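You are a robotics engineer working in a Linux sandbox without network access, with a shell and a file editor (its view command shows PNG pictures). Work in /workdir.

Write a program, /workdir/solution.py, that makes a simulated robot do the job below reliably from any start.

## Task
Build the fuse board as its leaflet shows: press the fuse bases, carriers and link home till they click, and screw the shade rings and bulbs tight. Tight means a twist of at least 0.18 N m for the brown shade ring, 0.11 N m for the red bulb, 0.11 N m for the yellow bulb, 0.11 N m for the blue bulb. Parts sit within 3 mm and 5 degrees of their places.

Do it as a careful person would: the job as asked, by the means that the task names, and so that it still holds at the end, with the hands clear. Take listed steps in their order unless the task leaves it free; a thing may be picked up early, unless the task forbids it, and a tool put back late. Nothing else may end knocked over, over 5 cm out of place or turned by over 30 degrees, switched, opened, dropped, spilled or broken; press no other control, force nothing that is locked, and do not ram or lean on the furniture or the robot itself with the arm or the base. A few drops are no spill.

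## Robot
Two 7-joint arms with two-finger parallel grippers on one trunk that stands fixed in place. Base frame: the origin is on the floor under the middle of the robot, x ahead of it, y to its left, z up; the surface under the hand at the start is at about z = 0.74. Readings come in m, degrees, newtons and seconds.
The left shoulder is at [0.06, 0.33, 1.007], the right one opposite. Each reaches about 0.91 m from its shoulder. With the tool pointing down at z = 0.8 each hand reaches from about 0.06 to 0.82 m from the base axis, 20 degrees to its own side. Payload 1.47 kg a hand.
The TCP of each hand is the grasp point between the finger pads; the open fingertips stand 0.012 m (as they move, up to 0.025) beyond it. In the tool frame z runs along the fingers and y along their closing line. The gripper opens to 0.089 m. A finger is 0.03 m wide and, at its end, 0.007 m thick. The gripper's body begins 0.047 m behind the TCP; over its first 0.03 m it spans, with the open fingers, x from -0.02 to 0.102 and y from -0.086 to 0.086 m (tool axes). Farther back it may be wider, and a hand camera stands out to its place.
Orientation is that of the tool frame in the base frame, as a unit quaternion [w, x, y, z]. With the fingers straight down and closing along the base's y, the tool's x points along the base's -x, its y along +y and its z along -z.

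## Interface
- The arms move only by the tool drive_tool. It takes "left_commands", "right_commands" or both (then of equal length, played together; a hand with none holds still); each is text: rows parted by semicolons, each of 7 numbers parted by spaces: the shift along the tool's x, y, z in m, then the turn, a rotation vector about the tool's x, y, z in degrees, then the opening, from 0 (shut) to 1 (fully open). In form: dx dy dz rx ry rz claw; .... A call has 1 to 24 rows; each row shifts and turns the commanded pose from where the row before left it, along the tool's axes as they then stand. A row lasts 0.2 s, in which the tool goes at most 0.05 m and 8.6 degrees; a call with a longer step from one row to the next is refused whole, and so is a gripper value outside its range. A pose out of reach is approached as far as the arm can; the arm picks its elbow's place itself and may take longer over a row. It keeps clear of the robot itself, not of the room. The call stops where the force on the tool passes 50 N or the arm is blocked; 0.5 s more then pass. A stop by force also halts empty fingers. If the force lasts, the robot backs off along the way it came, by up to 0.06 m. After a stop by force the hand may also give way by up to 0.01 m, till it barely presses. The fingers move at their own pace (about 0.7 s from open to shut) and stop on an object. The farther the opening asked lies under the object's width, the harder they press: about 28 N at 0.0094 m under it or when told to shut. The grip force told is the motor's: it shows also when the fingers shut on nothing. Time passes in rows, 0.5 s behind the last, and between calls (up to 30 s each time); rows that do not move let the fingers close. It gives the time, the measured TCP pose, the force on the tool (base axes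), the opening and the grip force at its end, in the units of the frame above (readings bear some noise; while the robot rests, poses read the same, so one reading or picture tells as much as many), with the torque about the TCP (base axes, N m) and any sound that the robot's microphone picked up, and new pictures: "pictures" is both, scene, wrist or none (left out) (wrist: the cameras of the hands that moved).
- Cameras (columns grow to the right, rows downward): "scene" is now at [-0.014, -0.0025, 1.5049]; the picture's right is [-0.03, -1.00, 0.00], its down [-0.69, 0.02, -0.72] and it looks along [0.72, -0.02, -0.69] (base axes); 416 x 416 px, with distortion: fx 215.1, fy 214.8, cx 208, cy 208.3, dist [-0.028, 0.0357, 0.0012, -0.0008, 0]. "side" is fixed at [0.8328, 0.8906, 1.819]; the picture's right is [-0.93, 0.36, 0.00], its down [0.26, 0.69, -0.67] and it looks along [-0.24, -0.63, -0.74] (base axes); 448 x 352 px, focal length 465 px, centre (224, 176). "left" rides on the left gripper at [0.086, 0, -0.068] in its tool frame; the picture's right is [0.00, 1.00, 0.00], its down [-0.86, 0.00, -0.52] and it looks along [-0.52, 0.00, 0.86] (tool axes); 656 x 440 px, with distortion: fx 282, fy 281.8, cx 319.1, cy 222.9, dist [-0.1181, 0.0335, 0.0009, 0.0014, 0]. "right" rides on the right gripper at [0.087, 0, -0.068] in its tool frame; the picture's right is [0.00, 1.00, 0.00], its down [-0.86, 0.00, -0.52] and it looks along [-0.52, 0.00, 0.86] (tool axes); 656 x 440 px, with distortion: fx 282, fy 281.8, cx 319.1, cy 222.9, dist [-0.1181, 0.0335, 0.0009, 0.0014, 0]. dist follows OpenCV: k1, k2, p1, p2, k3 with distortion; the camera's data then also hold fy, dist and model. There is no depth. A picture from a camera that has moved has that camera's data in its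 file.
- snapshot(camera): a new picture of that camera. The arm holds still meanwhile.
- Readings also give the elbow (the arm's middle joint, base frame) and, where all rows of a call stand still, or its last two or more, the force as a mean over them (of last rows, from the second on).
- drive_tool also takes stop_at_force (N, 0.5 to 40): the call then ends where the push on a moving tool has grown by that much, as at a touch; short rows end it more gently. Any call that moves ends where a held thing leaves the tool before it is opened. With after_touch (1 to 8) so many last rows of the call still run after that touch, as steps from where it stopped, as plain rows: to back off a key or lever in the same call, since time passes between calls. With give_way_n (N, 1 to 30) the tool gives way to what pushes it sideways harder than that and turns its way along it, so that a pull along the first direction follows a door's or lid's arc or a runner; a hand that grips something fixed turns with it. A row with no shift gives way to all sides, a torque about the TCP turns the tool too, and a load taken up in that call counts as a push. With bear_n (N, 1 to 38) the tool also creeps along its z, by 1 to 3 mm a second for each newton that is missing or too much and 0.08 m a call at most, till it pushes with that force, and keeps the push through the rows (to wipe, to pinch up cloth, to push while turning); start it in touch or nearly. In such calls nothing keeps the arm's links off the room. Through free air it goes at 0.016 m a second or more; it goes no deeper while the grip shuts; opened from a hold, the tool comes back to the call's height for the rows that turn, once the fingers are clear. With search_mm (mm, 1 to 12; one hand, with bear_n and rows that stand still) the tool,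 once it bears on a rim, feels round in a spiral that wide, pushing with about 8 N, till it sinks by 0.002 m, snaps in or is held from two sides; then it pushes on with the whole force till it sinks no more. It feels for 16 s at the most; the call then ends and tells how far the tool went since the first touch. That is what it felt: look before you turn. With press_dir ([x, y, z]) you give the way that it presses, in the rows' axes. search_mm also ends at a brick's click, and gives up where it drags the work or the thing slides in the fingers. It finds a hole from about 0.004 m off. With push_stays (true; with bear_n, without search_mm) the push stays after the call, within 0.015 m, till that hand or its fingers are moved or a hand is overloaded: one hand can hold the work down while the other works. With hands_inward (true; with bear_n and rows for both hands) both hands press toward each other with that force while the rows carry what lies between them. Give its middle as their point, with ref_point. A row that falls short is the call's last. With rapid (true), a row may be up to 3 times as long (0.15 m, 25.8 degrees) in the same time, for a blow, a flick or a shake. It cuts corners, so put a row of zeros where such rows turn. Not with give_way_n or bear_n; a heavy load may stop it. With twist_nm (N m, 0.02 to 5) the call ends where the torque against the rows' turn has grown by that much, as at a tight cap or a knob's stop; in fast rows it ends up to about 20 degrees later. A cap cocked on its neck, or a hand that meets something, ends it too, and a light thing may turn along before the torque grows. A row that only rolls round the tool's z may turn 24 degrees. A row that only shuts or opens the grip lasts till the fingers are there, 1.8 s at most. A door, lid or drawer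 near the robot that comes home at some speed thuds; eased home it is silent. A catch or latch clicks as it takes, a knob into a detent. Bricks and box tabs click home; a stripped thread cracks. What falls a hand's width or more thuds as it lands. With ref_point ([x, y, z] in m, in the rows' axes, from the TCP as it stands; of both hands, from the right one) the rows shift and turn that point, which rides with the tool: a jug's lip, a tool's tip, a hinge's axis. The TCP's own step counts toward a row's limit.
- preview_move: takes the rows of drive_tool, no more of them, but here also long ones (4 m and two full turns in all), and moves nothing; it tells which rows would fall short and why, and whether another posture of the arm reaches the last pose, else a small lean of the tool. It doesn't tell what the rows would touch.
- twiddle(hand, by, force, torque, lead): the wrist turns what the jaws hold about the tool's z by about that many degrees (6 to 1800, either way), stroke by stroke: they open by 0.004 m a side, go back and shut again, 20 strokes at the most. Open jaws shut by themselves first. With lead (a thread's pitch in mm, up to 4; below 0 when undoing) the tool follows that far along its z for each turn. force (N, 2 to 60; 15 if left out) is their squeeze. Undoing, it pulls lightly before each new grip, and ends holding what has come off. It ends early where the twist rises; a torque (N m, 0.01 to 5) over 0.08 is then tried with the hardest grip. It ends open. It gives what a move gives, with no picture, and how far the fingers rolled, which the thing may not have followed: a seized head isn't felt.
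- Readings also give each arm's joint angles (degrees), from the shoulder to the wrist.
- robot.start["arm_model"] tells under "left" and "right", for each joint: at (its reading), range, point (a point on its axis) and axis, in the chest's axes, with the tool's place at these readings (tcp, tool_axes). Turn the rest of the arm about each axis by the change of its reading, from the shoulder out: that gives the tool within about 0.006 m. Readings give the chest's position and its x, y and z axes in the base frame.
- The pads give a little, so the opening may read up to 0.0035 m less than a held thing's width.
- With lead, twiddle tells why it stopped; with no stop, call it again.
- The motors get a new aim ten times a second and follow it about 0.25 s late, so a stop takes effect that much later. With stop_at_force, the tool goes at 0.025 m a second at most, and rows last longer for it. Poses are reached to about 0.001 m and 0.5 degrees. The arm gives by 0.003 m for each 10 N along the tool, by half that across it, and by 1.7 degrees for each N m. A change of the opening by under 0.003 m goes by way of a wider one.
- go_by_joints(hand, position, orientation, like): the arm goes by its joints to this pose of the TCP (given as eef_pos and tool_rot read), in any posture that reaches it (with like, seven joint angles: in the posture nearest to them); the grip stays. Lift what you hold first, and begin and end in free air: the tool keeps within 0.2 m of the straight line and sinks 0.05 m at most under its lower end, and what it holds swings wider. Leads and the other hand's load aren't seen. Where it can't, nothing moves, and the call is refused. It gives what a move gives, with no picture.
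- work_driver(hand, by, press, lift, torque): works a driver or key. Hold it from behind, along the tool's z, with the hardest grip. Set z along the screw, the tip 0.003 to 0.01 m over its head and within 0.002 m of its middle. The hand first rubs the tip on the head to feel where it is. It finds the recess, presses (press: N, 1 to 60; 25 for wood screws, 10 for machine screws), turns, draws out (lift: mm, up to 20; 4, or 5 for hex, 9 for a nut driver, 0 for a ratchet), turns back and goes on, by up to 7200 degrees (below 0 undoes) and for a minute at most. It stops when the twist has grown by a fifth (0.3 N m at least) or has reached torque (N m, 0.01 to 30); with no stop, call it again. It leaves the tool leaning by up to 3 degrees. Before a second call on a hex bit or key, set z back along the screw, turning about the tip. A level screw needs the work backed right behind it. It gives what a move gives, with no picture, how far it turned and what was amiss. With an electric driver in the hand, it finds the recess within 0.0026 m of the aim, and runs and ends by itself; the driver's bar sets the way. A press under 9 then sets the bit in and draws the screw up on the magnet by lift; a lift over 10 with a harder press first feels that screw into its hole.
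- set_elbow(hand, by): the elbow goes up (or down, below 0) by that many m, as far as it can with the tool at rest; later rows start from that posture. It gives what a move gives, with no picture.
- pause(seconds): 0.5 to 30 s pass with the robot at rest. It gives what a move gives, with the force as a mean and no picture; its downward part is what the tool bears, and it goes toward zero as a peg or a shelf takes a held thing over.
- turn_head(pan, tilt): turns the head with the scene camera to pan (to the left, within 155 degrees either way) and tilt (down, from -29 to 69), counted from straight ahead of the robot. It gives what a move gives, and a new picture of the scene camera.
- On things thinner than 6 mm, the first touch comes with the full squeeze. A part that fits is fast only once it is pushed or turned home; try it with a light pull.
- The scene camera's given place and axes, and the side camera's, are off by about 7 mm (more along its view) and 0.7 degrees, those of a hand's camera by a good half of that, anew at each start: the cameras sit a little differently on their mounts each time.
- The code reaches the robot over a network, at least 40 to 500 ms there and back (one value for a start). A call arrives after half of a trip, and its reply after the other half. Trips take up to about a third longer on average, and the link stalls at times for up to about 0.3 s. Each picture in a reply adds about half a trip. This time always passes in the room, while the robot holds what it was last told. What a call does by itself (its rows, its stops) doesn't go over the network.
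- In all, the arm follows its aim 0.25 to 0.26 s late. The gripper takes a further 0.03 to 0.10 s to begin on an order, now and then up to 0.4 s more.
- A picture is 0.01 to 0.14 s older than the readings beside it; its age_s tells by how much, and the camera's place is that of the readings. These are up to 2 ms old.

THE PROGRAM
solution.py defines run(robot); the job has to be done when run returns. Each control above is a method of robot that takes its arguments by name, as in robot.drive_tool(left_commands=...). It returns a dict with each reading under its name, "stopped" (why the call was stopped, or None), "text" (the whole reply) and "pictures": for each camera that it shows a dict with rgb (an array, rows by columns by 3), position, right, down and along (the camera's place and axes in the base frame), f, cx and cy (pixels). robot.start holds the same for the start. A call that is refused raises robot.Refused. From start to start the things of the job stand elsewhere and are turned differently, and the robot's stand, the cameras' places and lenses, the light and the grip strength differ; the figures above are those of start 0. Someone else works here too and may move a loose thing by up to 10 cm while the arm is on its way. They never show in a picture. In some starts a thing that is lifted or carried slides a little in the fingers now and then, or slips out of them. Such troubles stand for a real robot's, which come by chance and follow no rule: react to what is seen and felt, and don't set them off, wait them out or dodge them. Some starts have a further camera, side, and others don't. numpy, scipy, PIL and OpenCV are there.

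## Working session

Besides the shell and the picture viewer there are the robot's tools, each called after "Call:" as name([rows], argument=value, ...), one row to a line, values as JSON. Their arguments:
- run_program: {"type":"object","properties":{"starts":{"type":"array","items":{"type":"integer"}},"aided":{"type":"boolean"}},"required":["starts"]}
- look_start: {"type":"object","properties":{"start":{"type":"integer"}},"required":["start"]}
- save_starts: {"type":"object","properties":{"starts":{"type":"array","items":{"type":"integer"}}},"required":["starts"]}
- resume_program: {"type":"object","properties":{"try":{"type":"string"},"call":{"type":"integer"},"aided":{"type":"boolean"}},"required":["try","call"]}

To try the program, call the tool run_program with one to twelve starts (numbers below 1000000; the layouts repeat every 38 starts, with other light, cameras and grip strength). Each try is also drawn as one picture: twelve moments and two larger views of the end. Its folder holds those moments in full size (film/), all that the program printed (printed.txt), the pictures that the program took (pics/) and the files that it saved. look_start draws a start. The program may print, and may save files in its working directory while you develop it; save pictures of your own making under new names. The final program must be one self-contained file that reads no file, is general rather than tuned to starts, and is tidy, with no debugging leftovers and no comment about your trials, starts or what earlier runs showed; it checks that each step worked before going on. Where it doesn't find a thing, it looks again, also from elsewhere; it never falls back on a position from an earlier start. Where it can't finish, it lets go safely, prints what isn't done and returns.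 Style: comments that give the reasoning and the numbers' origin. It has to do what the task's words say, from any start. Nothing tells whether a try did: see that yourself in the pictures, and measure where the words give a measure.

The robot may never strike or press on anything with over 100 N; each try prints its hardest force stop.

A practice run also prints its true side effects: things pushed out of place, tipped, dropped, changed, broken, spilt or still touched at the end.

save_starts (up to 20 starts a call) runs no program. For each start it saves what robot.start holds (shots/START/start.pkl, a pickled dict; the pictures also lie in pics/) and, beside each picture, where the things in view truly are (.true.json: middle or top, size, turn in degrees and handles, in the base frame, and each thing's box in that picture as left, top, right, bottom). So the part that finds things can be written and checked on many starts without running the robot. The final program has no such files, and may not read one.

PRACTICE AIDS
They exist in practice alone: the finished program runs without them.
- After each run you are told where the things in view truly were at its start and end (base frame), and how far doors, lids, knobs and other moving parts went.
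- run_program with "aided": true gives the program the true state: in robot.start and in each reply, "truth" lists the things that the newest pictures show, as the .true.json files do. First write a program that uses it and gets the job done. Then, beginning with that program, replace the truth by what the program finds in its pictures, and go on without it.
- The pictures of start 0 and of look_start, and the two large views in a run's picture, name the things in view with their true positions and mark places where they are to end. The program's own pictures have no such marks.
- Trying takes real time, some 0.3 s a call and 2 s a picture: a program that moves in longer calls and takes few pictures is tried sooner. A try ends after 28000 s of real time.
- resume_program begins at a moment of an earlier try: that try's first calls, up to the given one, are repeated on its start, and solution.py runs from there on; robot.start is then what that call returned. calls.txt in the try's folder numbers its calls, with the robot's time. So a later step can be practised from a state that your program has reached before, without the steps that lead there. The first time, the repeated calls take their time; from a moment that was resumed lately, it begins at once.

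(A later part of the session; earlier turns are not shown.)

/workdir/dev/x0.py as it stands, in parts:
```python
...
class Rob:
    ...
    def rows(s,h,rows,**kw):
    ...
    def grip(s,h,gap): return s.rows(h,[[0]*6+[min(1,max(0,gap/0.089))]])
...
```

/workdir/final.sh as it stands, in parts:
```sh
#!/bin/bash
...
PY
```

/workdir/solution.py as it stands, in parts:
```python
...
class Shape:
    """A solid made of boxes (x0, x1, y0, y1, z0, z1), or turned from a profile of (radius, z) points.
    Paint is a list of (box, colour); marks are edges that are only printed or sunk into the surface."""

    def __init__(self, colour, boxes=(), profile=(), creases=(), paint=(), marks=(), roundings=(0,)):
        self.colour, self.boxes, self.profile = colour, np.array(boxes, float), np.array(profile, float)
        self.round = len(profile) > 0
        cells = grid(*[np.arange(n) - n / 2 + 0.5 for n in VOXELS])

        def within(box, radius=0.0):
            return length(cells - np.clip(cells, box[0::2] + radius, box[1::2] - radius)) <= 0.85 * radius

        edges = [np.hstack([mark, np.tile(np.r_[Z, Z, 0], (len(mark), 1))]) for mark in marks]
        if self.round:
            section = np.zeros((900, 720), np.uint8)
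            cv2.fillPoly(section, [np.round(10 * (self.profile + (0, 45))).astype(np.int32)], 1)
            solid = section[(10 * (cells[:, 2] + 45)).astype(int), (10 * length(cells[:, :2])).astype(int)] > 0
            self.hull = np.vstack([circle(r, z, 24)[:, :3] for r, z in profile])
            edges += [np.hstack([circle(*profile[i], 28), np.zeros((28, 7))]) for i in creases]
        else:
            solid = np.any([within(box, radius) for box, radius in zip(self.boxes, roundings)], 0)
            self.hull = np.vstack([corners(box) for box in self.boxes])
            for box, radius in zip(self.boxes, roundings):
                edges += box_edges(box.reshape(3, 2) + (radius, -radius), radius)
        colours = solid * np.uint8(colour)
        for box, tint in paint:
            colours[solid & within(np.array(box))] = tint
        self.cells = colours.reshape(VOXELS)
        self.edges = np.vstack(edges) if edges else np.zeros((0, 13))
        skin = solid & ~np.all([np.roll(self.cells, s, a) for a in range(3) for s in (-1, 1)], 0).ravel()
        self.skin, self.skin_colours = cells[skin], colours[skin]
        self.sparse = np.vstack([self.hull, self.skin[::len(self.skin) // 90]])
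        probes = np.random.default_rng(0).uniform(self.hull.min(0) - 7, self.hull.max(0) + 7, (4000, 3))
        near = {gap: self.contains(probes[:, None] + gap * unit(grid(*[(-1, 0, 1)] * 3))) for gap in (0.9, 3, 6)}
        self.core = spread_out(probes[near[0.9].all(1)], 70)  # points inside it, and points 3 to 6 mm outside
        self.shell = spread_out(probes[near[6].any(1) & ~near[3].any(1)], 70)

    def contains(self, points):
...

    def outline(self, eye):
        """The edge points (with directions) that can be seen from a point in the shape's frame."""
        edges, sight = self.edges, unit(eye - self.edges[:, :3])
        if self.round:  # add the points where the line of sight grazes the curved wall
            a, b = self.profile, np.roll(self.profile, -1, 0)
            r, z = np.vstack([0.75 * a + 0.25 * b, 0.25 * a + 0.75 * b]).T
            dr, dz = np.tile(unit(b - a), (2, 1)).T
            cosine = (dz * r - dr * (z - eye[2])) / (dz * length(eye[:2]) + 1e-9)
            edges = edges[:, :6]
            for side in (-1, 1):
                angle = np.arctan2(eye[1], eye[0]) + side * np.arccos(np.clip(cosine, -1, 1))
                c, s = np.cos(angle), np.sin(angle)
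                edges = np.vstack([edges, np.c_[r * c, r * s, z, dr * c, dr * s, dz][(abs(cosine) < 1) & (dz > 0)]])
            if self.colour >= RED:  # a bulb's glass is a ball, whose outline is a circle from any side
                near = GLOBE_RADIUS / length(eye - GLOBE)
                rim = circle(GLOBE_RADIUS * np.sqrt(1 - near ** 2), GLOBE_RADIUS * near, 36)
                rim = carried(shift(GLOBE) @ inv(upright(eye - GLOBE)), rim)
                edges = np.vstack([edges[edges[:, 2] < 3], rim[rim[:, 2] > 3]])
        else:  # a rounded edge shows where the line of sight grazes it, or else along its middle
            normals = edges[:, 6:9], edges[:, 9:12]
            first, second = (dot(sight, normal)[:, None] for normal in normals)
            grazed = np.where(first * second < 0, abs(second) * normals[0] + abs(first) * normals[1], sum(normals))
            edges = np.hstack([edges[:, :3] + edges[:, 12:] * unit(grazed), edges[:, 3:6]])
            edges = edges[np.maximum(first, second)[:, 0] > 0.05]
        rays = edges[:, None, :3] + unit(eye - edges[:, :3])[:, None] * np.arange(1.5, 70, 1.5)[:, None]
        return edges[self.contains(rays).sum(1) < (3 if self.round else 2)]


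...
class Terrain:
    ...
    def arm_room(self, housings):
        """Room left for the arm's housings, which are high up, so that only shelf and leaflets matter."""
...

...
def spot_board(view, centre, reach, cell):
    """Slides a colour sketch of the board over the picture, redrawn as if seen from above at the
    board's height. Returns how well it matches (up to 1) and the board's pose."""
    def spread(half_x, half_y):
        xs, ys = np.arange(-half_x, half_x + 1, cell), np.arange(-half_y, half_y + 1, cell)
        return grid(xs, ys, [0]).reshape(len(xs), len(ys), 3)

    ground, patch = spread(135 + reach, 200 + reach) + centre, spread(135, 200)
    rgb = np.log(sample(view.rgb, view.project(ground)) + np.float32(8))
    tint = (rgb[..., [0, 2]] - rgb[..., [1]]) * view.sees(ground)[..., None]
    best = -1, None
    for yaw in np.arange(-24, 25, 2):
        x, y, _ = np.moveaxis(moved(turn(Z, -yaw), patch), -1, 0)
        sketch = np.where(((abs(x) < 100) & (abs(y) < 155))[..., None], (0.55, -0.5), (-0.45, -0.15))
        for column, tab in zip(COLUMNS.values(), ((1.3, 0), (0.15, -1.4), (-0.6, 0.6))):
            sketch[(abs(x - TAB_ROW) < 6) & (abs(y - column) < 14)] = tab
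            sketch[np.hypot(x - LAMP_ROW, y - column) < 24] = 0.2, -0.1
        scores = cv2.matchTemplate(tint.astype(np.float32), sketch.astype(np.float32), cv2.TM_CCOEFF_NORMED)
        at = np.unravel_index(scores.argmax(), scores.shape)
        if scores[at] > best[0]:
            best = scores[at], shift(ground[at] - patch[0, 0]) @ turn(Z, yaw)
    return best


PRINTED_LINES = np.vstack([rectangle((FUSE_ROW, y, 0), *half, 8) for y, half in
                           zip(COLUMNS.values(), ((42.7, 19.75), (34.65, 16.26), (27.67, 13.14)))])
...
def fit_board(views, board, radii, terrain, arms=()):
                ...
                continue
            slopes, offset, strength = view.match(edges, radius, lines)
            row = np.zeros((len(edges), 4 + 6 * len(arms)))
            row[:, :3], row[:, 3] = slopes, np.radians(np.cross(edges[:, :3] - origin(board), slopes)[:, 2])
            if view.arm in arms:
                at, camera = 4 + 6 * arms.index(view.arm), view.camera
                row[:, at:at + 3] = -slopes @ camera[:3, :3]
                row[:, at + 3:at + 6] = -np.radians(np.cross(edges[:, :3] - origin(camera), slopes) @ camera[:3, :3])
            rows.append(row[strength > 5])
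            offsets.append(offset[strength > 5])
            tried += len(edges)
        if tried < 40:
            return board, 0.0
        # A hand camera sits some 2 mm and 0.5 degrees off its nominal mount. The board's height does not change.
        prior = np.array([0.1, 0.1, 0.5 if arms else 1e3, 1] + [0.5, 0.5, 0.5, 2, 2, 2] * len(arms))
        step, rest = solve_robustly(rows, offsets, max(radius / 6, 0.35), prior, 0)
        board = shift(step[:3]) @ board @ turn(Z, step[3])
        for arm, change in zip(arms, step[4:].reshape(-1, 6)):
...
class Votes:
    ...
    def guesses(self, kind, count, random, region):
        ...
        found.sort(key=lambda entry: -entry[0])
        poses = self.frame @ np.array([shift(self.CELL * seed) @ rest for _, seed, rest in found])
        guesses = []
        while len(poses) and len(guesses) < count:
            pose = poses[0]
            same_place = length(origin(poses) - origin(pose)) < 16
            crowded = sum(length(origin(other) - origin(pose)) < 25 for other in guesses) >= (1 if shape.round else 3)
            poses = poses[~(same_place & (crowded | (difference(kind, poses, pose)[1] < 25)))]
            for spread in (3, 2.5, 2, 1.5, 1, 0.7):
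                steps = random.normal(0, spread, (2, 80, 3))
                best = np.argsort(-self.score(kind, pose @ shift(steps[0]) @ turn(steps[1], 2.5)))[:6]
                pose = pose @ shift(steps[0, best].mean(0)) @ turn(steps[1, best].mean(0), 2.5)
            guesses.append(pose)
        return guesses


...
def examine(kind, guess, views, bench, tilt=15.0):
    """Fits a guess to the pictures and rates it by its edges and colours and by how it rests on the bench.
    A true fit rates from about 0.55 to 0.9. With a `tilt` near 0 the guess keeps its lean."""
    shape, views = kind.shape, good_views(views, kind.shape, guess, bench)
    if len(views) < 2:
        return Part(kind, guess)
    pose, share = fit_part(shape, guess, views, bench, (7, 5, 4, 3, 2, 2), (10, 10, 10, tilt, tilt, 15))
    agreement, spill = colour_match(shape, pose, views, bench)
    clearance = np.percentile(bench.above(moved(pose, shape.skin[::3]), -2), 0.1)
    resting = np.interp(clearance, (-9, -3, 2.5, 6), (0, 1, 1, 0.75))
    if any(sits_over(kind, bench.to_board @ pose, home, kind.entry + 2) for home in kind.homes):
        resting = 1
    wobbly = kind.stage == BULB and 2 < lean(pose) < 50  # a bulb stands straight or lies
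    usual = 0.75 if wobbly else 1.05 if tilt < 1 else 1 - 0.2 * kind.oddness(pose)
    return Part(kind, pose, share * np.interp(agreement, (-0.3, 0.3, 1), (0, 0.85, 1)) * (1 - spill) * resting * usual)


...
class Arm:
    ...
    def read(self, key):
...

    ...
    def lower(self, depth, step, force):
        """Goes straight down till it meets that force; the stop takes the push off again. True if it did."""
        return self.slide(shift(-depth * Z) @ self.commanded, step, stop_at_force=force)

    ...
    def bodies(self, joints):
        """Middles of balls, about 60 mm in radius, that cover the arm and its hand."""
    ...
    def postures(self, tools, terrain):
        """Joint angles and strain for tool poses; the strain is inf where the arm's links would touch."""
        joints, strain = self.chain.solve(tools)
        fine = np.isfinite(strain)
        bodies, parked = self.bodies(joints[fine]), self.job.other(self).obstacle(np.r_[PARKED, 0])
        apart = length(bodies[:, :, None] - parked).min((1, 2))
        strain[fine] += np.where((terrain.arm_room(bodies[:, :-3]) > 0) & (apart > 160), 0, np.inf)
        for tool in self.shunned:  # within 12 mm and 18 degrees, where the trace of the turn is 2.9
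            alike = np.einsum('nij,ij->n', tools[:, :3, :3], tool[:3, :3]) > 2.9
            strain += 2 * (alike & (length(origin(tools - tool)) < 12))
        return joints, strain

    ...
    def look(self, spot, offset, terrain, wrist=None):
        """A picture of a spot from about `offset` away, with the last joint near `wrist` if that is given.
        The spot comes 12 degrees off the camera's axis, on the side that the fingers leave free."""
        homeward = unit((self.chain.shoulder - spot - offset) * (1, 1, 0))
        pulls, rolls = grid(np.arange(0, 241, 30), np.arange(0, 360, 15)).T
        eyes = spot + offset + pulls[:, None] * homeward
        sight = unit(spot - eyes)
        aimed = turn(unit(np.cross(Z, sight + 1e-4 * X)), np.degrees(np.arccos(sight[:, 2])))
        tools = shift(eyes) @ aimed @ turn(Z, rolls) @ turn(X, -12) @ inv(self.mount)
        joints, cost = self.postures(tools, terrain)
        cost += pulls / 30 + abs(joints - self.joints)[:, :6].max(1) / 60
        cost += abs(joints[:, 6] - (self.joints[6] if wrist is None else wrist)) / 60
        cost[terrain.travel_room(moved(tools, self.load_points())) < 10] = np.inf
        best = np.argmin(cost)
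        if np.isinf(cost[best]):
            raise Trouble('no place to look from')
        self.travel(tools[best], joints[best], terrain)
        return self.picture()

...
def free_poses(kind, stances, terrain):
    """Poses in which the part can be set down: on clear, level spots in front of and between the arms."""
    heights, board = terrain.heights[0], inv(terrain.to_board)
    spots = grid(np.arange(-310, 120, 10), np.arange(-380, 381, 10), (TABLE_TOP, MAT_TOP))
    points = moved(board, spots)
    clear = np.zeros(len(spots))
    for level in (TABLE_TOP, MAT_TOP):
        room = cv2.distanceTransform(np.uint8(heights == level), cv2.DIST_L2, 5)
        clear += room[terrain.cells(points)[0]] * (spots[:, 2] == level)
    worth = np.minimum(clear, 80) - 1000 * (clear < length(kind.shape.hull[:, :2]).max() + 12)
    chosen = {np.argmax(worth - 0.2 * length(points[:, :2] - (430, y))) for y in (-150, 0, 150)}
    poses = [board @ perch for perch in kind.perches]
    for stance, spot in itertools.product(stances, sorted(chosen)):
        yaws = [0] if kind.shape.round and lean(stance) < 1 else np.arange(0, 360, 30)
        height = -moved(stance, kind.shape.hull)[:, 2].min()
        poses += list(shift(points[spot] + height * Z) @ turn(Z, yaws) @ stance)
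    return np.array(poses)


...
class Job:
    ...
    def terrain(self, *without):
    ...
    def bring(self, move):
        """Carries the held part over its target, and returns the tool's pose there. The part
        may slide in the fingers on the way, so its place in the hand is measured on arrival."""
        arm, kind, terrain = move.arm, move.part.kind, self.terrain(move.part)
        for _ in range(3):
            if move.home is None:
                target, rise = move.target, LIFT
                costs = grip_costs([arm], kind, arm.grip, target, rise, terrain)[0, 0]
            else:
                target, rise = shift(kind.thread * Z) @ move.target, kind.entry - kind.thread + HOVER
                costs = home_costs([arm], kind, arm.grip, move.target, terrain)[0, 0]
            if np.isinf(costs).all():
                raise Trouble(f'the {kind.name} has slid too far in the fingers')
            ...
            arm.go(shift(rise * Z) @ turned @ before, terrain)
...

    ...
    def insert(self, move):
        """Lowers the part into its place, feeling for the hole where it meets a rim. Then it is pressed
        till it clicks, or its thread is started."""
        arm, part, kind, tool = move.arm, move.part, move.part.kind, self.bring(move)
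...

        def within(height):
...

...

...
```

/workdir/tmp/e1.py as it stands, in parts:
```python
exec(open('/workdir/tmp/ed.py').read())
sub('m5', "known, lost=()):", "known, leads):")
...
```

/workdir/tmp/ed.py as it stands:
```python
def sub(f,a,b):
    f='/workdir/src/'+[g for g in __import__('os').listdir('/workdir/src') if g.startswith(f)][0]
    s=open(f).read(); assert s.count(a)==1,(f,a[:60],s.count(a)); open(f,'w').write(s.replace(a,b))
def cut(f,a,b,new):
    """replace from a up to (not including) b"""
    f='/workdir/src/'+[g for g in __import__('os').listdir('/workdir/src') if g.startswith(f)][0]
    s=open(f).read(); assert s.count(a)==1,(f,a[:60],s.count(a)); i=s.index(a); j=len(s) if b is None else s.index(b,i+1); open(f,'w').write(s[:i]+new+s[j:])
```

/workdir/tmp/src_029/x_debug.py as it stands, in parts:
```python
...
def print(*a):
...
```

```bash
cd /workdir && python3 - <<'EOF'
exec(open('/workdir/tmp/ed.py').read())
sub('m1','''    Paint is a list of (box, colour); marks are edges that are only printed or sunk into the surface."""''','''    Creases are the profile's points that show as circles, roundings the radii of the boxes' edges. Paint
    is a list of (box, colour); marks are edges that are only printed or sunk into the surface."""''')
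sub('m1','''        def within(box, radius=0.0):
''','''        def within(box, radius=0.0):  # a little under the radius, so that the edges' points stay outside
''')
sub('m1','''            section = np.zeros((900, 720), np.uint8)
''','''            section = np.zeros((900, 720), np.uint8)  # in 0.1 mm steps
''')
sub('m1','''self.skin[::len(self.skin) // 90]])
''','''self.skin[::len(self.skin) // 90]])  # enough to check a way with
''')
sub('m1','''        return edges[self.contains(rays).sum(1) < (3 if self.round else 2)]
''','''        return edges[self.contains(rays).sum(1) < (3 if self.round else 2)]  # a grazing ray clips a cell or two
''')
sub('m4','''        sketch = np.where(''','''        # The tints, as logs of red/green and blue/green, of the brown board, the green mat, the tabs and the holders.
        sketch = np.where(''')
sub('m4','''PRINTED_LINES = np''','''# The outlines printed round the fuse bases' places; the board's rim and its coloured tabs.
PRINTED_LINES = np''')
sub('m4','''            rows.append(row[strength > 5])
''','''            rows.append(row[strength > 5])  # grey levels; anything weaker may be grain
''')
sub('m5','''            for spread in (3, 2.5, 2, 1.5, 1, 0.7):
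''','''            for spread in (3, 2.5, 2, 1.5, 1, 0.7):  # from a cell's size down to what the edges can take over from
''')
sub('m5','''    resting = np.interp(clearance, (-9, -3, 2.5, 6), (0, 1, 1, 0.75))
''','''    resting = np.interp(clearance, (-9, -3, 2.5, 6), (0, 1, 1, 0.75))  # it cannot be sunk, but may lean on another
''')
sub('m6','''        """Goes straight down till it meets that force; the stop takes the push off again. True if it did."""''','''        """Goes straight down till it meets that force; the stop takes the push off again. True if it did.
        A stop comes a row or so late, and the arm pushes 3 N for each mm, so `step` sets the overshoot."""''')
sub('m6','''        joints, cost = self.postures(tools, terrain)
        cost += pulls''','''        joints, cost = self.postures(tools, terrain)  # an eye that is out of reach is pulled toward the shoulder
        cost += pulls''')
sub('m6','''        strain[fine] += np.where((terrain.arm_room(bodies[:, :-3]) > 0) & (apart > 160), 0, np.inf)
''','''        clear = (terrain.arm_room(bodies[:, :-3]) > 0) & (apart > 160)  # two balls, and 40 mm between them
        strain[fine] += np.where(clear, 0, np.inf)
''')
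sub('m7','''    """Poses in which the part can be set down: on clear, level spots in front of and between the arms."""''','''    """Poses in which the part can be set down: on clear, level spots in front of and between the arms.
    Both arms reach well at 430 mm ahead, and 80 mm of room round a spot are enough for any grip."""''')
sub('m8','''        for _ in range(3):
            if move.home is None:''','''        for _ in range(3):  # after a slide it is brought over the target anew, and measured again
            if move.home is None:''')
sub('m8','''        till it clicks, or its thread is started."""''','''        till it clicks, or its thread is started. The forces for feeling stay under what a catch takes,
        until the part is known to be over its hole, and lower still on a thread, which must not be forced."""''')
EOF
./final.sh; python3 - <<'EOF'
g={}; exec(open('/workdir/solution.py').read(),g); print(len(g['kit']()))
EOF
grep -n "forces for feeling" -B3 -A18 solution.py
```

```text
lines 1915 longest 120 False
unused ['run']
12
1711-
1712-    def insert(self, move):
1713-        """Lowers the part into its place, feeling for the hole where it meets a rim. Then it is pressed
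1714:        till it clicks, or its thread is started. The forces for feeling stay under what a catch takes,
1715-        until the part is known to be over its hole, and lower still on a thread, which must not be forced."""
1716-        arm, part, kind, tool = move.arm, move.part, move.part.kind, self.bring(move)
1717-        depth, snaps, arm.clicked = kind.entry - kind.thread, kind.stage <= CARRIER, False
1718-
1719-        def within(height):
1720-            return -4 < (arm.pose - tool)[2, 3] < height
1721-
1722-        if not arm.slide(shift((depth + 2.5) * Z) @ tool, 3, stop_at_force=4):
1723-            arm.lower(depth + 15, 0.8, 3 if snaps else 2)
1724-        if not (arm.clicked or within(depth - 2 if snaps else 3)):
1725-            arm.feel_for_hole(12 if snaps else 4)
1726-        if snaps and within(depth - 2):
1727-            arm.press()
1728-        # From 16 mm a dome is round its tube, and sinks home when it is let go.
1729-        seated = arm.clicked if snaps else within(4 if kind.thread else 16)
1730-        if not seated:
1731-            arm.shunned.append(tool)
1732-            arm.missed = True
```

```bash
cd /workdir && python3 - <<'EOF'
exec(open('/workdir/tmp/ed.py').read())
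sub('m8','''The forces for feeling stay under what a catch takes,
        until the part is known to be over its hole, and lower still on a thread, which must not be forced."""''','''It comes down with 2 to 4 N, the least that stands out
        from the readings' noise, so that a rim does not shift it in the fingers."""''')
EOF
./final.sh; cp solution.py tmp/final_A.py; md5sum solution.py; ls runs | sed 's/.*start//' | sort -n | uniq | tr '\n' ' '; ls shots | sort -n | tr '\n' ' '
```

```text
lines 1915 longest 120 False
unused ['run']
08c87fc919f1630adecaa3f04a9b8533  solution.py
0 1 2 3 4 5 6 7 8 9 10 11 12 13 14 15 16 17 18 19 20 21 22 23 24 25 26 27 28 29 30 31 32 33 34 35 36 37 0 1 2 3 4 5 6 7 8 9 10 11 12 13 14 15 16 17 18 19 20 21 22 23 24 25 26 27 28 29 30 31 32 33 34 35 36 37 
```

Call:
run_program(starts=[1027,2054,3082,4111,5141,6172,7204,8237,9271], aided=false)

```text
start 1027: the program ran to its end; ended at 1469 s after 766 calls; force stops 0; side effects: none; picture: runs/031_start1027/film.png
truly, at the start (base frame, m): cream lamp dome middle [0.424, -0.161, 0.759], turned 51.0 degrees; cream lamp dome middle [0.649, -0.431, 0.752], turned -78.0 degrees; cream lamp dome middle [0.459, -0.332, 0.764], turned -133.0 degrees; large fuse base middle [0.405, 0.18, 0.761], turned 147.0 degrees; large fuse carrier middle [0.403, 0.055, 0.759], turned -70.0 degrees; brown shade ring middle [0.577, -0.206, 0.758], turned 124.0 degrees; red bulb middle [0.713, -0.28, 0.792], turned 90.0 degrees; medium fuse base middle [0.513, 0.22, 0.765], turned -90.0 degrees; medium fuse carrier middle [0.501, 0.296, 0.771], turned 113.0 degrees; brown shade ring middle [0.529, -0.448, 0.746], turned -145.0 degrees; yellow bulb middle [0.734, -0.082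, 0.789], turned 64.0 degrees; small fuse base middle [0.731, 0.36, 0.763], turned -71.0 degrees; small fuse carrier middle [0.718, 0.083, 0.764], turned 124.0 degrees; brown shade ring middle [0.619, -0.292, 0.758], turned 8.0 degrees; blue bulb middle [0.713, -0.204, 0.792], turned 90.0 degrees; black neutral link middle [0.575, 0.372, 0.763], turned -45.0 degrees
truly, at the end (base frame, m): cream lamp dome middle [0.639, 0.109, 0.794], turned -140.0 degrees; cream lamp dome middle [0.638, -0.065, 0.794], turned 26.0 degrees; cream lamp dome middle [0.638, 0.023, 0.794], turned 170.0 degrees; large fuse base middle [0.538, 0.11, 0.797], turned 90.0 degrees; large fuse carrier middle [0.538, 0.11, 0.819], turned -90.0 degrees; brown shade ring middle [0.638, 0.109, 0.812], turned 65.0 degrees; red bulb middle [0.638, 0.109, 0.839], turned -93.0 degrees; medium fuse base middle [0.537, 0.023, 0.795], turned 90.0 degrees; medium fuse carrier middle [0.538, 0.023, 0.815], turned 90.0 degrees; brown shade ring middle [0.637, -0.065, 0.812], turned 61.0 degrees; yellow bulb middle [0.637, 0.022, 0.839], turned -58.0 degrees; small fuse base middle [0.537, -0.064, 0.793], turned -90.0 degrees; small fuse carrier middle [0.538, -0.064, 0.811], turned 90.0 degrees; brown shade ring middle [0.637, 0.022, 0.812], turned -104.0 degrees; blue bulb middle [0.637, -0.065, 0.839], turned 173.0 degrees; black neutral link middle [0.537, -0.123, 0.806], turned 89.0 degrees
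large fuse base: clicked
medium fuse base: clicked
small fuse base: clicked
neutral link: clicked
large fuse carrier: clicked
medium fuse carrier: clicked
small fuse carrier: clicked
lamp dome: seated
lamp dome: seated
lamp dome: seated
shade ring: tight at 0.49 N m
shade ring: tight at 0.50 N m
shade ring: tight at 0.46 N m
red bulb: tight at 0.88 N m
yellow bulb: tight at 0.36 N m
blue bulb: tight at 0.48 N m
The fuse board is built.

start 2054: the program ran to its end; ended at 1504 s after 750 calls; force stops 0; side effects: none; picture: runs/031_start2054/film.png
truly, at the start (base frame, m): cream lamp dome middle [0.518, -0.208, 0.764], turned 4.0 degrees; cream lamp dome middle [0.414, -0.135, 0.758], turned -65.0 degrees; cream lamp dome middle [0.733, -0.438, 0.752], turned -100.0 degrees; large fuse base middle [0.423, 0.189, 0.763], turned 28.0 degrees; large fuse carrier middle [0.688, 0.209, 0.768], turned 126.0 degrees; brown shade ring middle [0.345, -0.31, 0.746], turned 57.0 degrees; red bulb middle [0.602, -0.2, 0.789], turned 31.0 degrees; medium fuse base middle [0.535, 0.22, 0.765], turned -94.0 degrees; medium fuse carrier middle [0.696, 0.366, 0.771], turned -10.0 degrees; brown shade ring middle [0.643, -0.338, 0.758], turned -24.0 degrees; yellow bulb middle [0.424, -0.228, 0.777], turned 29.0 degrees; small fuse base middle [0.477, 0.332, 0.763], turned -101.0 degrees; small fuse carrier middle [0.43, 0.051, 0.759], turned 177.0 degrees; brown shade ring middle [0.515, -0.463, 0.746], turned 114.0 degrees; blue bulb middle [0.73, -0.056, 0.789], turned 20.0 degrees; black neutral link middle [0.585, 0.293, 0.763], turned -11.0 degrees
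truly, at the end (base frame, m): cream lamp dome middle [0.638, 0.023, 0.794], turned -70.0 degrees; cream lamp dome middle [0.638, 0.111, 0.794], turned 66.0 degrees; cream lamp dome middle [0.637, -0.063, 0.794], turned -41.0 degrees; large fuse base middle [0.537, 0.11, 0.797], turned -90.0 degrees; large fuse carrier middle [0.537, 0.11, 0.819], turned 90.0 degrees; brown shade ring middle [0.637, 0.024, 0.812], turned 10.0 degrees; red bulb middle [0.637, 0.111, 0.839], turned -16.0 degrees; medium fuse base middle [0.537, 0.023, 0.795], turned -90.0 degrees; medium fuse carrier middle [0.538, 0.023, 0.815], turned 90.0 degrees; brown shade ring middle [0.637, 0.111, 0.812], turned 32.0 degrees; yellow bulb middle [0.637, 0.024, 0.839], turned 58.0 degrees; small fuse base middle [0.538, -0.064, 0.793], turned -90.0 degrees; small fuse carrier middle [0.538, -0.064, 0.811], turned -90.0 degrees; brown shade ring middle [0.638, -0.063, 0.812], turned -79.0 degrees; blue bulb middle [0.638, -0.063, 0.839], turned -113.0 degrees; black neutral link middle [0.538, -0.123, 0.806], turned -90.0 degrees
large fuse base: clicked
Trying again: the medium fuse base is not where it was
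medium fuse base: clicked
small fuse base: clicked
neutral link: clicked
large fuse carrier: clicked
medium fuse carrier: clicked
small fuse carrier: clicked
lamp dome: seated
lamp dome: seated
lamp dome: seated
shade ring: tight at 0.43 N m
shade ring: tight at 0.46 N m
shade ring: tight at 0.49 N m
red bulb: tight at 0.78 N m
yellow bulb: tight at 0.47 N m
blue bulb: tight at 0.37 N m
The fuse board is built.

start 3082: the program ran to its end; ended at 1452 s after 756 calls; force stops 0; side effects: none; picture: runs/031_start3082/film.png
truly, at the start (base frame, m): cream lamp dome middle [0.592, -0.43, 0.752], turned -164.0 degrees; cream lamp dome middle [0.421, -0.114, 0.759], turned 53.0 degrees; cream lamp dome middle [0.518, -0.317, 0.764], turned -87.0 degrees; large fuse base middle [0.533, 0.226, 0.767], turned 159.0 degrees; large fuse carrier middle [0.638, 0.22, 0.773], turned -90.0 degrees; brown shade ring middle [0.42, -0.385, 0.753], turned -50.0 degrees; red bulb middle [0.491, -0.209, 0.789], turned 52.0 degrees; medium fuse base middle [0.729, 0.07, 0.765], turned -146.0 degrees; medium fuse carrier middle [0.73, 0.222, 0.771], turned 8.0 degrees; brown shade ring middle [0.62, -0.213, 0.758], turned 113.0 degrees; yellow bulb middle [0.724, -0.429, 0.777], turned -154.0 degrees; small fuse base middle [0.411, 0.043, 0.751], turned 66.0 degrees; small fuse carrier middle [0.588, 0.334, 0.764], turned -130.0 degrees; brown shade ring middle [0.62, -0.357, 0.758], turned 90.0 degrees; blue bulb middle [0.729, -0.105, 0.789], turned -111.0 degrees; black neutral link middle [0.414, 0.272, 0.751], turned 55.0 degrees
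truly, at the end (base frame, m): cream lamp dome middle [0.637, -0.064, 0.794], turned -151.0 degrees; cream lamp dome middle [0.637, 0.11, 0.794], turned 75.0 degrees; cream lamp dome middle [0.638, 0.023, 0.794], turned -123.0 degrees; large fuse base middle [0.537, 0.11, 0.797], turned -90.0 degrees; large fuse carrier middle [0.538, 0.11, 0.819], turned -90.0 degrees; brown shade ring middle [0.638, -0.063, 0.812], turned -150.0 degrees; red bulb middle [0.637, 0.111, 0.839], turned -80.0 degrees; medium fuse base middle [0.537, 0.023, 0.795], turned -90.0 degrees; medium fuse carrier middle [0.537, 0.023, 0.815], turned 90.0 degrees; brown shade ring middle [0.637, 0.111, 0.812], turned -161.0 degrees; yellow bulb middle [0.637, 0.024, 0.839], turned 157.0 degrees; small fuse base middle [0.538, -0.064, 0.793], turned 90.0 degrees; small fuse carrier middle [0.538, -0.064, 0.811], turned -90.0 degrees; brown shade ring middle [0.637, 0.024, 0.812], turned -24.0 degrees; blue bulb middle [0.638, -0.063, 0.839], turned 97.0 degrees; black neutral link middle [0.538, -0.123, 0.806], turned -90.0 degrees
large fuse base: clicked
medium fuse base: clicked
small fuse base: clicked
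neutral link: clicked
large fuse carrier: pressed home
Trying again: the medium fuse carrier did not go in
medium fuse carrier: clicked
medium fuse base: pressed home
small fuse carrier: clicked
lamp dome: seated
lamp dome: seated
lamp dome: seated
shade ring: tight at 0.62 N m
shade ring: tight at 0.53 N m
shade ring: tight at 0.47 N m
red bulb: tight at 0.70 N m
yellow bulb: tight at 0.58 N m
blue bulb: tight at 0.42 N m
The fuse board is built.

start 4111: the program ran to its end; ended at 1419 s after 754 calls; force stops 0; side effects: none; picture: runs/031_start4111/film.png
truly, at the start (base frame, m): cream lamp dome middle [0.422, -0.305, 0.759], turned 94.0 degrees; cream lamp dome middle [0.413, 0.021, 0.758], turned -90.0 degrees; cream lamp dome middle [0.476, -0.394, 0.764], turned 100.0 degrees; large fuse base middle [0.513, 0.287, 0.767], turned -90.0 degrees; large fuse carrier middle [0.599, 0.22, 0.768], turned -169.0 degrees; brown shade ring middle [0.432, -0.212, 0.755], turned -96.0 degrees; red bulb middle [0.616, -0.3, 0.789], turned 109.0 degrees; medium fuse base middle [0.531, 0.211, 0.765], turned -157.0 degrees; medium fuse carrier middle [0.41, 0.241, 0.759], turned -133.0 degrees; brown shade ring middle [0.561, -0.393, 0.758], turned -61.0 degrees; yellow bulb middle [0.713, -0.356, 0.792], turned 90.0 degrees; small fuse base middle [0.415, 0.159, 0.757], turned 54.0 degrees; small fuse carrier middle [0.717, 0.369, 0.764], turned 89.0 degrees; brown shade ring middle [0.68, -0.446, 0.746], turned 130.0 degrees; blue bulb middle [0.519, -0.207, 0.789], turned 136.0 degrees; black neutral link middle [0.726, 0.287, 0.772], turned -90.0 degrees
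truly, at the end (base frame, m): cream lamp dome middle [0.638, 0.023, 0.794], turned -96.0 degrees; cream lamp dome middle [0.638, 0.11, 0.794], turned -111.0 degrees; cream lamp dome middle [0.637, -0.065, 0.794], turned 82.0 degrees; large fuse base middle [0.538, 0.11, 0.797], turned -90.0 degrees; large fuse carrier middle [0.538, 0.11, 0.819], turned 90.0 degrees; brown shade ring middle [0.638, 0.109, 0.812], turned -175.0 degrees; red bulb middle [0.638, 0.109, 0.839], turned -109.0 degrees; medium fuse base middle [0.537, 0.023, 0.795], turned -90.0 degrees; medium fuse carrier middle [0.538, 0.023, 0.815], turned 90.0 degrees; brown shade ring middle [0.637, 0.022, 0.812], turned 172.0 degrees; yellow bulb middle [0.637, 0.022, 0.839], turned 118.0 degrees; small fuse base middle [0.537, -0.064, 0.793], turned -90.0 degrees; small fuse carrier middle [0.537, -0.064, 0.811], turned 90.0 degrees; brown shade ring middle [0.637, -0.065, 0.812], turned 126.0 degrees; blue bulb middle [0.637, -0.065, 0.839], turned -158.0 degrees; black neutral link middle [0.537, -0.123, 0.806], turned -90.0 degrees
large fuse base: clicked
medium fuse base: clicked
Trying again: the small fuse base is not where it was
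small fuse base: clicked
neutral link: clicked
large fuse carrier: clicked
medium fuse carrier: clicked
small fuse carrier: clicked
lamp dome: seated
lamp dome: seated
lamp dome: seated
shade ring: tight at 0.58 N m
shade ring: tight at 0.49 N m
shade ring: tight at 0.45 N m
red bulb: tight at 0.65 N m
yellow bulb: tight at 0.58 N m
blue bulb: tight at 0.70 N m
The fuse board is built.

start 5141: the program ran to its end; ended at 1408 s after 801 calls; force stops 0; side effects: none; picture: runs/031_start5141/film.png
truly, at the start (base frame, m): cream lamp dome middle [0.571, -0.349, 0.764], turned -91.0 degrees; cream lamp dome middle [0.407, -0.137, 0.752], turned 17.0 degrees; cream lamp dome middle [0.488, -0.387, 0.764], turned -97.0 degrees; large fuse base middle [0.419, 0.045, 0.763], turned 120.0 degrees; large fuse carrier middle [0.658, 0.22, 0.772], turned -144.0 degrees; brown shade ring middle [0.573, -0.211, 0.758], turned 73.0 degrees; red bulb middle [0.576, -0.281, 0.789], turned 84.0 degrees; medium fuse base middle [0.547, 0.356, 0.765], turned -63.0 degrees; medium fuse carrier middle [0.638, 0.355, 0.773], turned -90.0 degrees; brown shade ring middle [0.589, -0.452, 0.746], turned -56.0 degrees; yellow bulb middle [0.716, -0.422, 0.777], turned 17.0 degrees; small fuse base middle [0.407, 0.303, 0.751], turned 80.0 degrees; small fuse carrier middle [0.747, 0.368, 0.768], turned -179.0 degrees; brown shade ring middle [0.334, -0.26, 0.746], turned 25.0 degrees; blue bulb middle [0.738, -0.164, 0.789], turned -12.0 degrees; black neutral link middle [0.415, 0.261, 0.751], turned 105.0 degrees
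truly, at the end (base frame, m): cream lamp dome middle [0.638, 0.023, 0.794], turned 122.0 degrees; cream lamp dome middle [0.639, 0.109, 0.794], turned 100.0 degrees; cream lamp dome middle [0.637, -0.064, 0.794], turned -169.0 degrees; large fuse base middle [0.539, 0.11, 0.797], turned 90.0 degrees; large fuse carrier middle [0.539, 0.11, 0.819], turned 90.0 degrees; brown shade ring middle [0.639, 0.11, 0.812], turned 168.0 degrees; red bulb middle [0.639, 0.11, 0.839], turned -156.0 degrees; medium fuse base middle [0.538, 0.023, 0.795], turned 90.0 degrees; medium fuse carrier middle [0.539, 0.023, 0.815], turned -90.0 degrees; brown shade ring middle [0.638, -0.064, 0.812], turned 18.0 degrees; yellow bulb middle [0.638, 0.023, 0.839], turned 0.0 degrees; small fuse base middle [0.538, -0.064, 0.793], turned -90.0 degrees; small fuse carrier middle [0.538, -0.064, 0.811], turned 90.0 degrees; brown shade ring middle [0.638, 0.023, 0.812], turned -125.0 degrees; blue bulb middle [0.638, -0.064, 0.839], turned -110.0 degrees; black neutral link middle [0.537, -0.123, 0.806], turned 89.0 degrees
large fuse base: clicked
medium fuse base: clicked
small fuse base: clicked
neutral link: clicked
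Trying again: the large fuse carrier is not where it was
large fuse carrier: clicked
medium fuse carrier: clicked
small fuse carrier: clicked
lamp dome: seated
lamp dome: seated
lamp dome: seated
shade ring: tight at 0.53 N m
shade ring: tight at 0.52 N m
Trying again: the shade ring is not where it was
shade ring: tight at 0.47 N m
red bulb: tight at 0.58 N m
yellow bulb: tight at 0.56 N m
blue bulb: tight at 0.60 N m
The fuse board is built.

start 6172: the program ran to its end; ended at 1477 s after 768 calls; force stops 0; side effects: none; picture: runs/031_start6172/film.png
truly, at the start (base frame, m): cream lamp dome middle [0.702, -0.43, 0.752], turned -123.0 degrees; cream lamp dome middle [0.406, -0.25, 0.752], turned 23.0 degrees; cream lamp dome middle [0.601, -0.402, 0.762], turned -122.0 degrees; large fuse base middle [0.402, 0.168, 0.761], turned -40.0 degrees; large fuse carrier middle [0.399, 0.276, 0.759], turned -60.0 degrees; brown shade ring middle [0.631, -0.247, 0.758], turned -6.0 degrees; red bulb middle [0.486, -0.422, 0.777], turned 143.0 degrees; medium fuse base middle [0.427, 0.074, 0.759], turned -1.0 degrees; medium fuse carrier middle [0.736, 0.224, 0.771], turned -10.0 degrees; brown shade ring middle [0.539, -0.256, 0.758], turned 99.0 degrees; yellow bulb middle [0.713, -0.356, 0.792], turned 90.0 degrees; small fuse base middle [0.587, 0.24, 0.763], turned 44.0 degrees; small fuse carrier middle [0.404, 0.39, 0.752], turned -35.0 degrees; brown shade ring middle [0.723, -0.129, 0.758], turned 8.0 degrees; blue bulb middle [0.713, -0.204, 0.792], turned 90.0 degrees; black neutral link middle [0.726, 0.287, 0.772], turned -90.0 degrees
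truly, at the end (base frame, m): cream lamp dome middle [0.638, -0.064, 0.794], turned -79.0 degrees; cream lamp dome middle [0.636, 0.11, 0.794], turned 163.0 degrees; cream lamp dome middle [0.637, 0.023, 0.794], turned -16.0 degrees; large fuse base middle [0.537, 0.11, 0.797], turned -90.0 degrees; large fuse carrier middle [0.537, 0.11, 0.82], turned -90.0 degrees; brown shade ring middle [0.637, 0.024, 0.812], turned -165.0 degrees; red bulb middle [0.637, 0.111, 0.839], turned -146.0 degrees; medium fuse base middle [0.537, 0.023, 0.795], turned -89.0 degrees; medium fuse carrier middle [0.538, 0.023, 0.815], turned 91.0 degrees; brown shade ring middle [0.638, -0.063, 0.812], turned -16.0 degrees; yellow bulb middle [0.637, 0.024, 0.839], turned 67.0 degrees; small fuse base middle [0.538, -0.064, 0.793], turned -90.0 degrees; small fuse carrier middle [0.538, -0.064, 0.811], turned -90.0 degrees; brown shade ring middle [0.637, 0.111, 0.812], turned 91.0 degrees; blue bulb middle [0.638, -0.063, 0.839], turned -180.0 degrees; black neutral link middle [0.538, -0.123, 0.806], turned -90.0 degrees
large fuse base: clicked
medium fuse base: clicked
small fuse base: clicked
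neutral link: clicked
large fuse carrier: clicked
medium fuse carrier: clicked
small fuse carrier: clicked
lamp dome: seated
lamp dome: seated
lamp dome: seated
shade ring: tight at 0.47 N m
shade ring: tight at 0.59 N m
shade ring: tight at 0.46 N m
red bulb: tight at 0.68 N m
yellow bulb: tight at 0.58 N m
blue bulb: tight at 0.39 N m
The fuse board is built.

start 7204: the program ran to its end; ended at 1584 s after 764 calls; force stops 0; side effects: none; picture: runs/031_start7204/film.png
truly, at the start (base frame, m): cream lamp dome middle [0.402, -0.199, 0.752], turned 103.0 degrees; cream lamp dome middle [0.553, -0.332, 0.764], turned 90.0 degrees; cream lamp dome middle [0.737, -0.49, 0.752], turned -15.0 degrees; large fuse base middle [0.737, -0.032, 0.767], turned 179.0 degrees; large fuse carrier middle [0.409, 0.161, 0.759], turned 88.0 degrees; brown shade ring middle [0.544, -0.258, 0.758], turned -9.0 degrees; red bulb middle [0.651, -0.382, 0.789], turned 165.0 degrees; medium fuse base middle [0.427, -0.081, 0.762], turned -99.0 degrees; medium fuse carrier middle [0.689, 0.304, 0.771], turned 94.0 degrees; brown shade ring middle [0.431, -0.342, 0.755], turned -143.0 degrees; yellow bulb middle [0.736, -0.188, 0.789], turned -178.0 degrees; small fuse base middle [0.489, 0.3, 0.763], turned 95.0 degrees; small fuse carrier middle [0.608, 0.269, 0.764], turned -56.0 degrees; brown shade ring middle [0.415, -0.504, 0.746], turned 138.0 degrees; blue bulb middle [0.612, -0.466, 0.777], turned 114.0 degrees; black neutral link middle [0.695, 0.185, 0.763], turned 33.0 degrees
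truly, at the end (base frame, m): cream lamp dome middle [0.638, 0.06, 0.794], turned 54.0 degrees; cream lamp dome middle [0.638, -0.028, 0.794], turned 11.0 degrees; cream lamp dome middle [0.638, -0.114, 0.794], turned 67.0 degrees; large fuse base middle [0.539, 0.06, 0.797], turned 90.0 degrees; large fuse carrier middle [0.539, 0.06, 0.819], turned 90.0 degrees; brown shade ring middle [0.639, 0.059, 0.812], turned 45.0 degrees; red bulb middle [0.639, 0.059, 0.839], turned -91.0 degrees; medium fuse base middle [0.538, -0.027, 0.795], turned -90.0 degrees; medium fuse carrier middle [0.539, -0.027, 0.815], turned 90.0 degrees; brown shade ring middle [0.638, -0.028, 0.812], turned 143.0 degrees; yellow bulb middle [0.638, -0.028, 0.839], turned 11.0 degrees; small fuse base middle [0.538, -0.114, 0.793], turned 90.0 degrees; small fuse carrier middle [0.538, -0.114, 0.811], turned 90.0 degrees; brown shade ring middle [0.638, -0.115, 0.812], turned -56.0 degrees; blue bulb middle [0.638, -0.115, 0.839], turned 172.0 degrees; black neutral link middle [0.538, -0.173, 0.806], turned 89.0 degrees
Trying again: the large fuse base is not where it was
large fuse base: clicked
medium fuse base: clicked
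small fuse base: clicked
neutral link: clicked
large fuse carrier: clicked
medium fuse carrier: clicked
small fuse carrier: clicked
lamp dome: seated
lamp dome: seated
lamp dome: seated
shade ring: tight at 0.45 N m
shade ring: tight at 0.49 N m
shade ring: tight at 0.46 N m
red bulb: tight at 0.67 N m
yellow bulb: tight at 0.74 N m
blue bulb: tight at 0.52 N m
The fuse board is built.

start 8237: the program ran to its end; ended at 1422 s after 740 calls; force stops 0; side effects: none; picture: runs/031_start8237/film.png
truly, at the start (base frame, m): cream lamp dome middle [0.434, -0.238, 0.761], turned 39.0 degrees; cream lamp dome middle [0.553, -0.282, 0.764], turned 90.0 degrees; cream lamp dome middle [0.578, -0.381, 0.764], turned 89.0 degrees; large fuse base middle [0.504, 0.231, 0.767], turned 21.0 degrees; large fuse carrier middle [0.419, 0.065, 0.759], turned -13.0 degrees; brown shade ring middle [0.73, -0.091, 0.758], turned -153.0 degrees; red bulb middle [0.636, -0.303, 0.789], turned -87.0 degrees; medium fuse base middle [0.609, 0.34, 0.765], turned -179.0 degrees; medium fuse carrier middle [0.682, 0.363, 0.771], turned -158.0 degrees; brown shade ring middle [0.631, -0.216, 0.758], turned 32.0 degrees; yellow bulb middle [0.716, -0.432, 0.76], turned -147.0 degrees; small fuse base middle [0.472, 0.357, 0.763], turned 74.0 degrees; small fuse carrier middle [0.738, 0.166, 0.764], turned 118.0 degrees; brown shade ring middle [0.499, -0.449, 0.746], turned 113.0 degrees; blue bulb middle [0.419, -0.066, 0.777], turned -130.0 degrees; black neutral link middle [0.429, 0.275, 0.752], turned -9.0 degrees
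truly, at the end (base frame, m): cream lamp dome middle [0.637, 0.111, 0.794], turned 31.0 degrees; cream lamp dome middle [0.638, 0.023, 0.794], turned 63.0 degrees; cream lamp dome middle [0.636, -0.064, 0.794], turned 29.0 degrees; large fuse base middle [0.537, 0.11, 0.797], turned 90.0 degrees; large fuse carrier middle [0.537, 0.11, 0.819], turned 90.0 degrees; brown shade ring middle [0.637, 0.11, 0.812], turned -90.0 degrees; red bulb middle [0.637, 0.11, 0.839], turned -14.0 degrees; medium fuse base middle [0.537, 0.023, 0.795], turned 90.0 degrees; medium fuse carrier middle [0.537, 0.023, 0.815], turned -90.0 degrees; brown shade ring middle [0.637, 0.023, 0.812], turned -74.0 degrees; yellow bulb middle [0.637, 0.023, 0.839], turned 75.0 degrees; small fuse base middle [0.537, -0.064, 0.793], turned 90.0 degrees; small fuse carrier middle [0.536, -0.064, 0.811], turned -90.0 degrees; brown shade ring middle [0.637, -0.064, 0.812], turned -78.0 degrees; blue bulb middle [0.637, -0.064, 0.839], turned -61.0 degrees; black neutral link middle [0.537, -0.123, 0.806], turned -90.0 degrees
large fuse base: clicked
medium fuse base: clicked
small fuse base: clicked
neutral link: clicked
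large fuse carrier: clicked
medium fuse carrier: clicked
small fuse carrier: clicked
lamp dome: seated
lamp dome: seated
lamp dome: seated
shade ring: tight at 0.53 N m
shade ring: tight at 0.70 N m
shade ring: tight at 0.69 N m
red bulb: tight at 0.70 N m
yellow bulb: tight at 0.65 N m
blue bulb: tight at 0.40 N m
The fuse board is built.

start 9271: the program ran to its end; ended at 1686 s after 791 calls; force stops 0; side effects: none; picture: runs/031_start9271/film.png
truly, at the start (base frame, m): cream lamp dome middle [0.553, -0.2, 0.764], turned 155.0 degrees; cream lamp dome middle [0.553, -0.282, 0.764], turned 90.0 degrees; cream lamp dome middle [0.447, -0.227, 0.764], turned 161.0 degrees; large fuse base middle [0.409, 0.083, 0.762], turned -48.0 degrees; large fuse carrier middle [0.638, 0.22, 0.773], turned -90.0 degrees; brown shade ring middle [0.646, -0.21, 0.758], turned 179.0 degrees; red bulb middle [0.748, -0.354, 0.789], turned -6.0 degrees; medium fuse base middle [0.513, 0.22, 0.765], turned -90.0 degrees; medium fuse carrier middle [0.644, 0.385, 0.771], turned -92.0 degrees; brown shade ring middle [0.345, -0.298, 0.746], turned 80.0 degrees; yellow bulb middle [0.693, -0.443, 0.777], turned -4.0 degrees; small fuse base middle [0.404, 0.184, 0.751], turned -147.0 degrees; small fuse carrier middle [0.495, 0.339, 0.764], turned 100.0 degrees; brown shade ring middle [0.521, -0.389, 0.758], turned 153.0 degrees; blue bulb middle [0.713, -0.204, 0.792], turned 90.0 degrees; black neutral link middle [0.741, 0.125, 0.764], turned 14.0 degrees
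truly, at the end (base frame, m): cream lamp dome middle [0.638, 0.109, 0.794], turned 160.0 degrees; cream lamp dome middle [0.637, -0.064, 0.794], turned 17.0 degrees; cream lamp dome middle [0.637, 0.024, 0.794], turned 125.0 degrees; large fuse base middle [0.538, 0.11, 0.797], turned -90.0 degrees; large fuse carrier middle [0.539, 0.11, 0.819], turned -90.0 degrees; brown shade ring middle [0.638, 0.11, 0.812], turned -103.0 degrees; red bulb middle [0.638, 0.11, 0.839], turned -126.0 degrees; medium fuse base middle [0.538, 0.023, 0.795], turned 90.0 degrees; medium fuse carrier middle [0.538, 0.023, 0.815], turned 90.0 degrees; brown shade ring middle [0.638, 0.023, 0.812], turned 38.0 degrees; yellow bulb middle [0.638, 0.023, 0.839], turned 22.0 degrees; small fuse base middle [0.538, -0.064, 0.793], turned -90.0 degrees; small fuse carrier middle [0.538, -0.064, 0.811], turned 90.0 degrees; brown shade ring middle [0.638, -0.064, 0.812], turned 26.0 degrees; blue bulb middle [0.638, -0.064, 0.839], turned 173.0 degrees; black neutral link middle [0.537, -0.123, 0.806], turned 90.0 degrees
large fuse base: clicked
medium fuse base: clicked
small fuse base: clicked
neutral link: clicked
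large fuse carrier: clicked
medium fuse carrier: clicked
small fuse carrier: clicked
lamp dome: seated
lamp dome: seated
lamp dome: seated
shade ring: tight at 0.53 N m
shade ring: tight at 0.59 N m
shade ring: tight at 0.47 N m
red bulb: tight at 0.48 N m
yellow bulb: tight at 0.63 N m
blue bulb: tight at 0.55 N m
The fuse board is built.
```

View /workdir/runs/031_start3082/film.png

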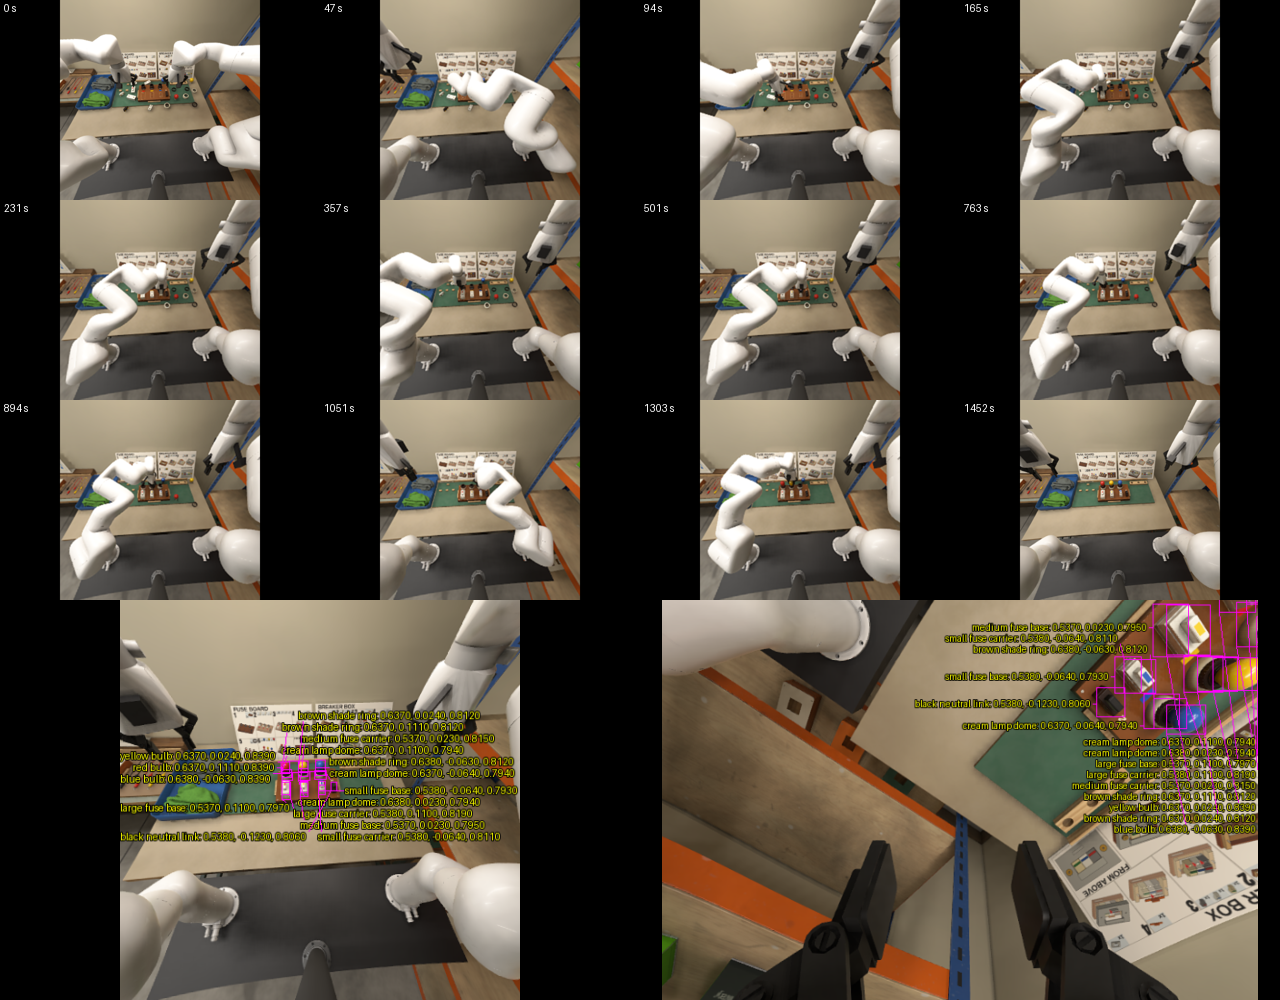

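```bash
cd /workdir && md5sum solution.py tmp/final_A.py; python3 -c "print([38*k+m for k,m in zip(range(300,20000,1111),(8,9,14,15,17,18,19,21,23))])"
```

```text
08c87fc919f1630adecaa3f04a9b8533  solution.py
08c87fc919f1630adecaa3f04a9b8533  tmp/final_A.py
[11408, 53627, 95850, 138069, 180289, 222508, 264727, 306947, 349167]
```

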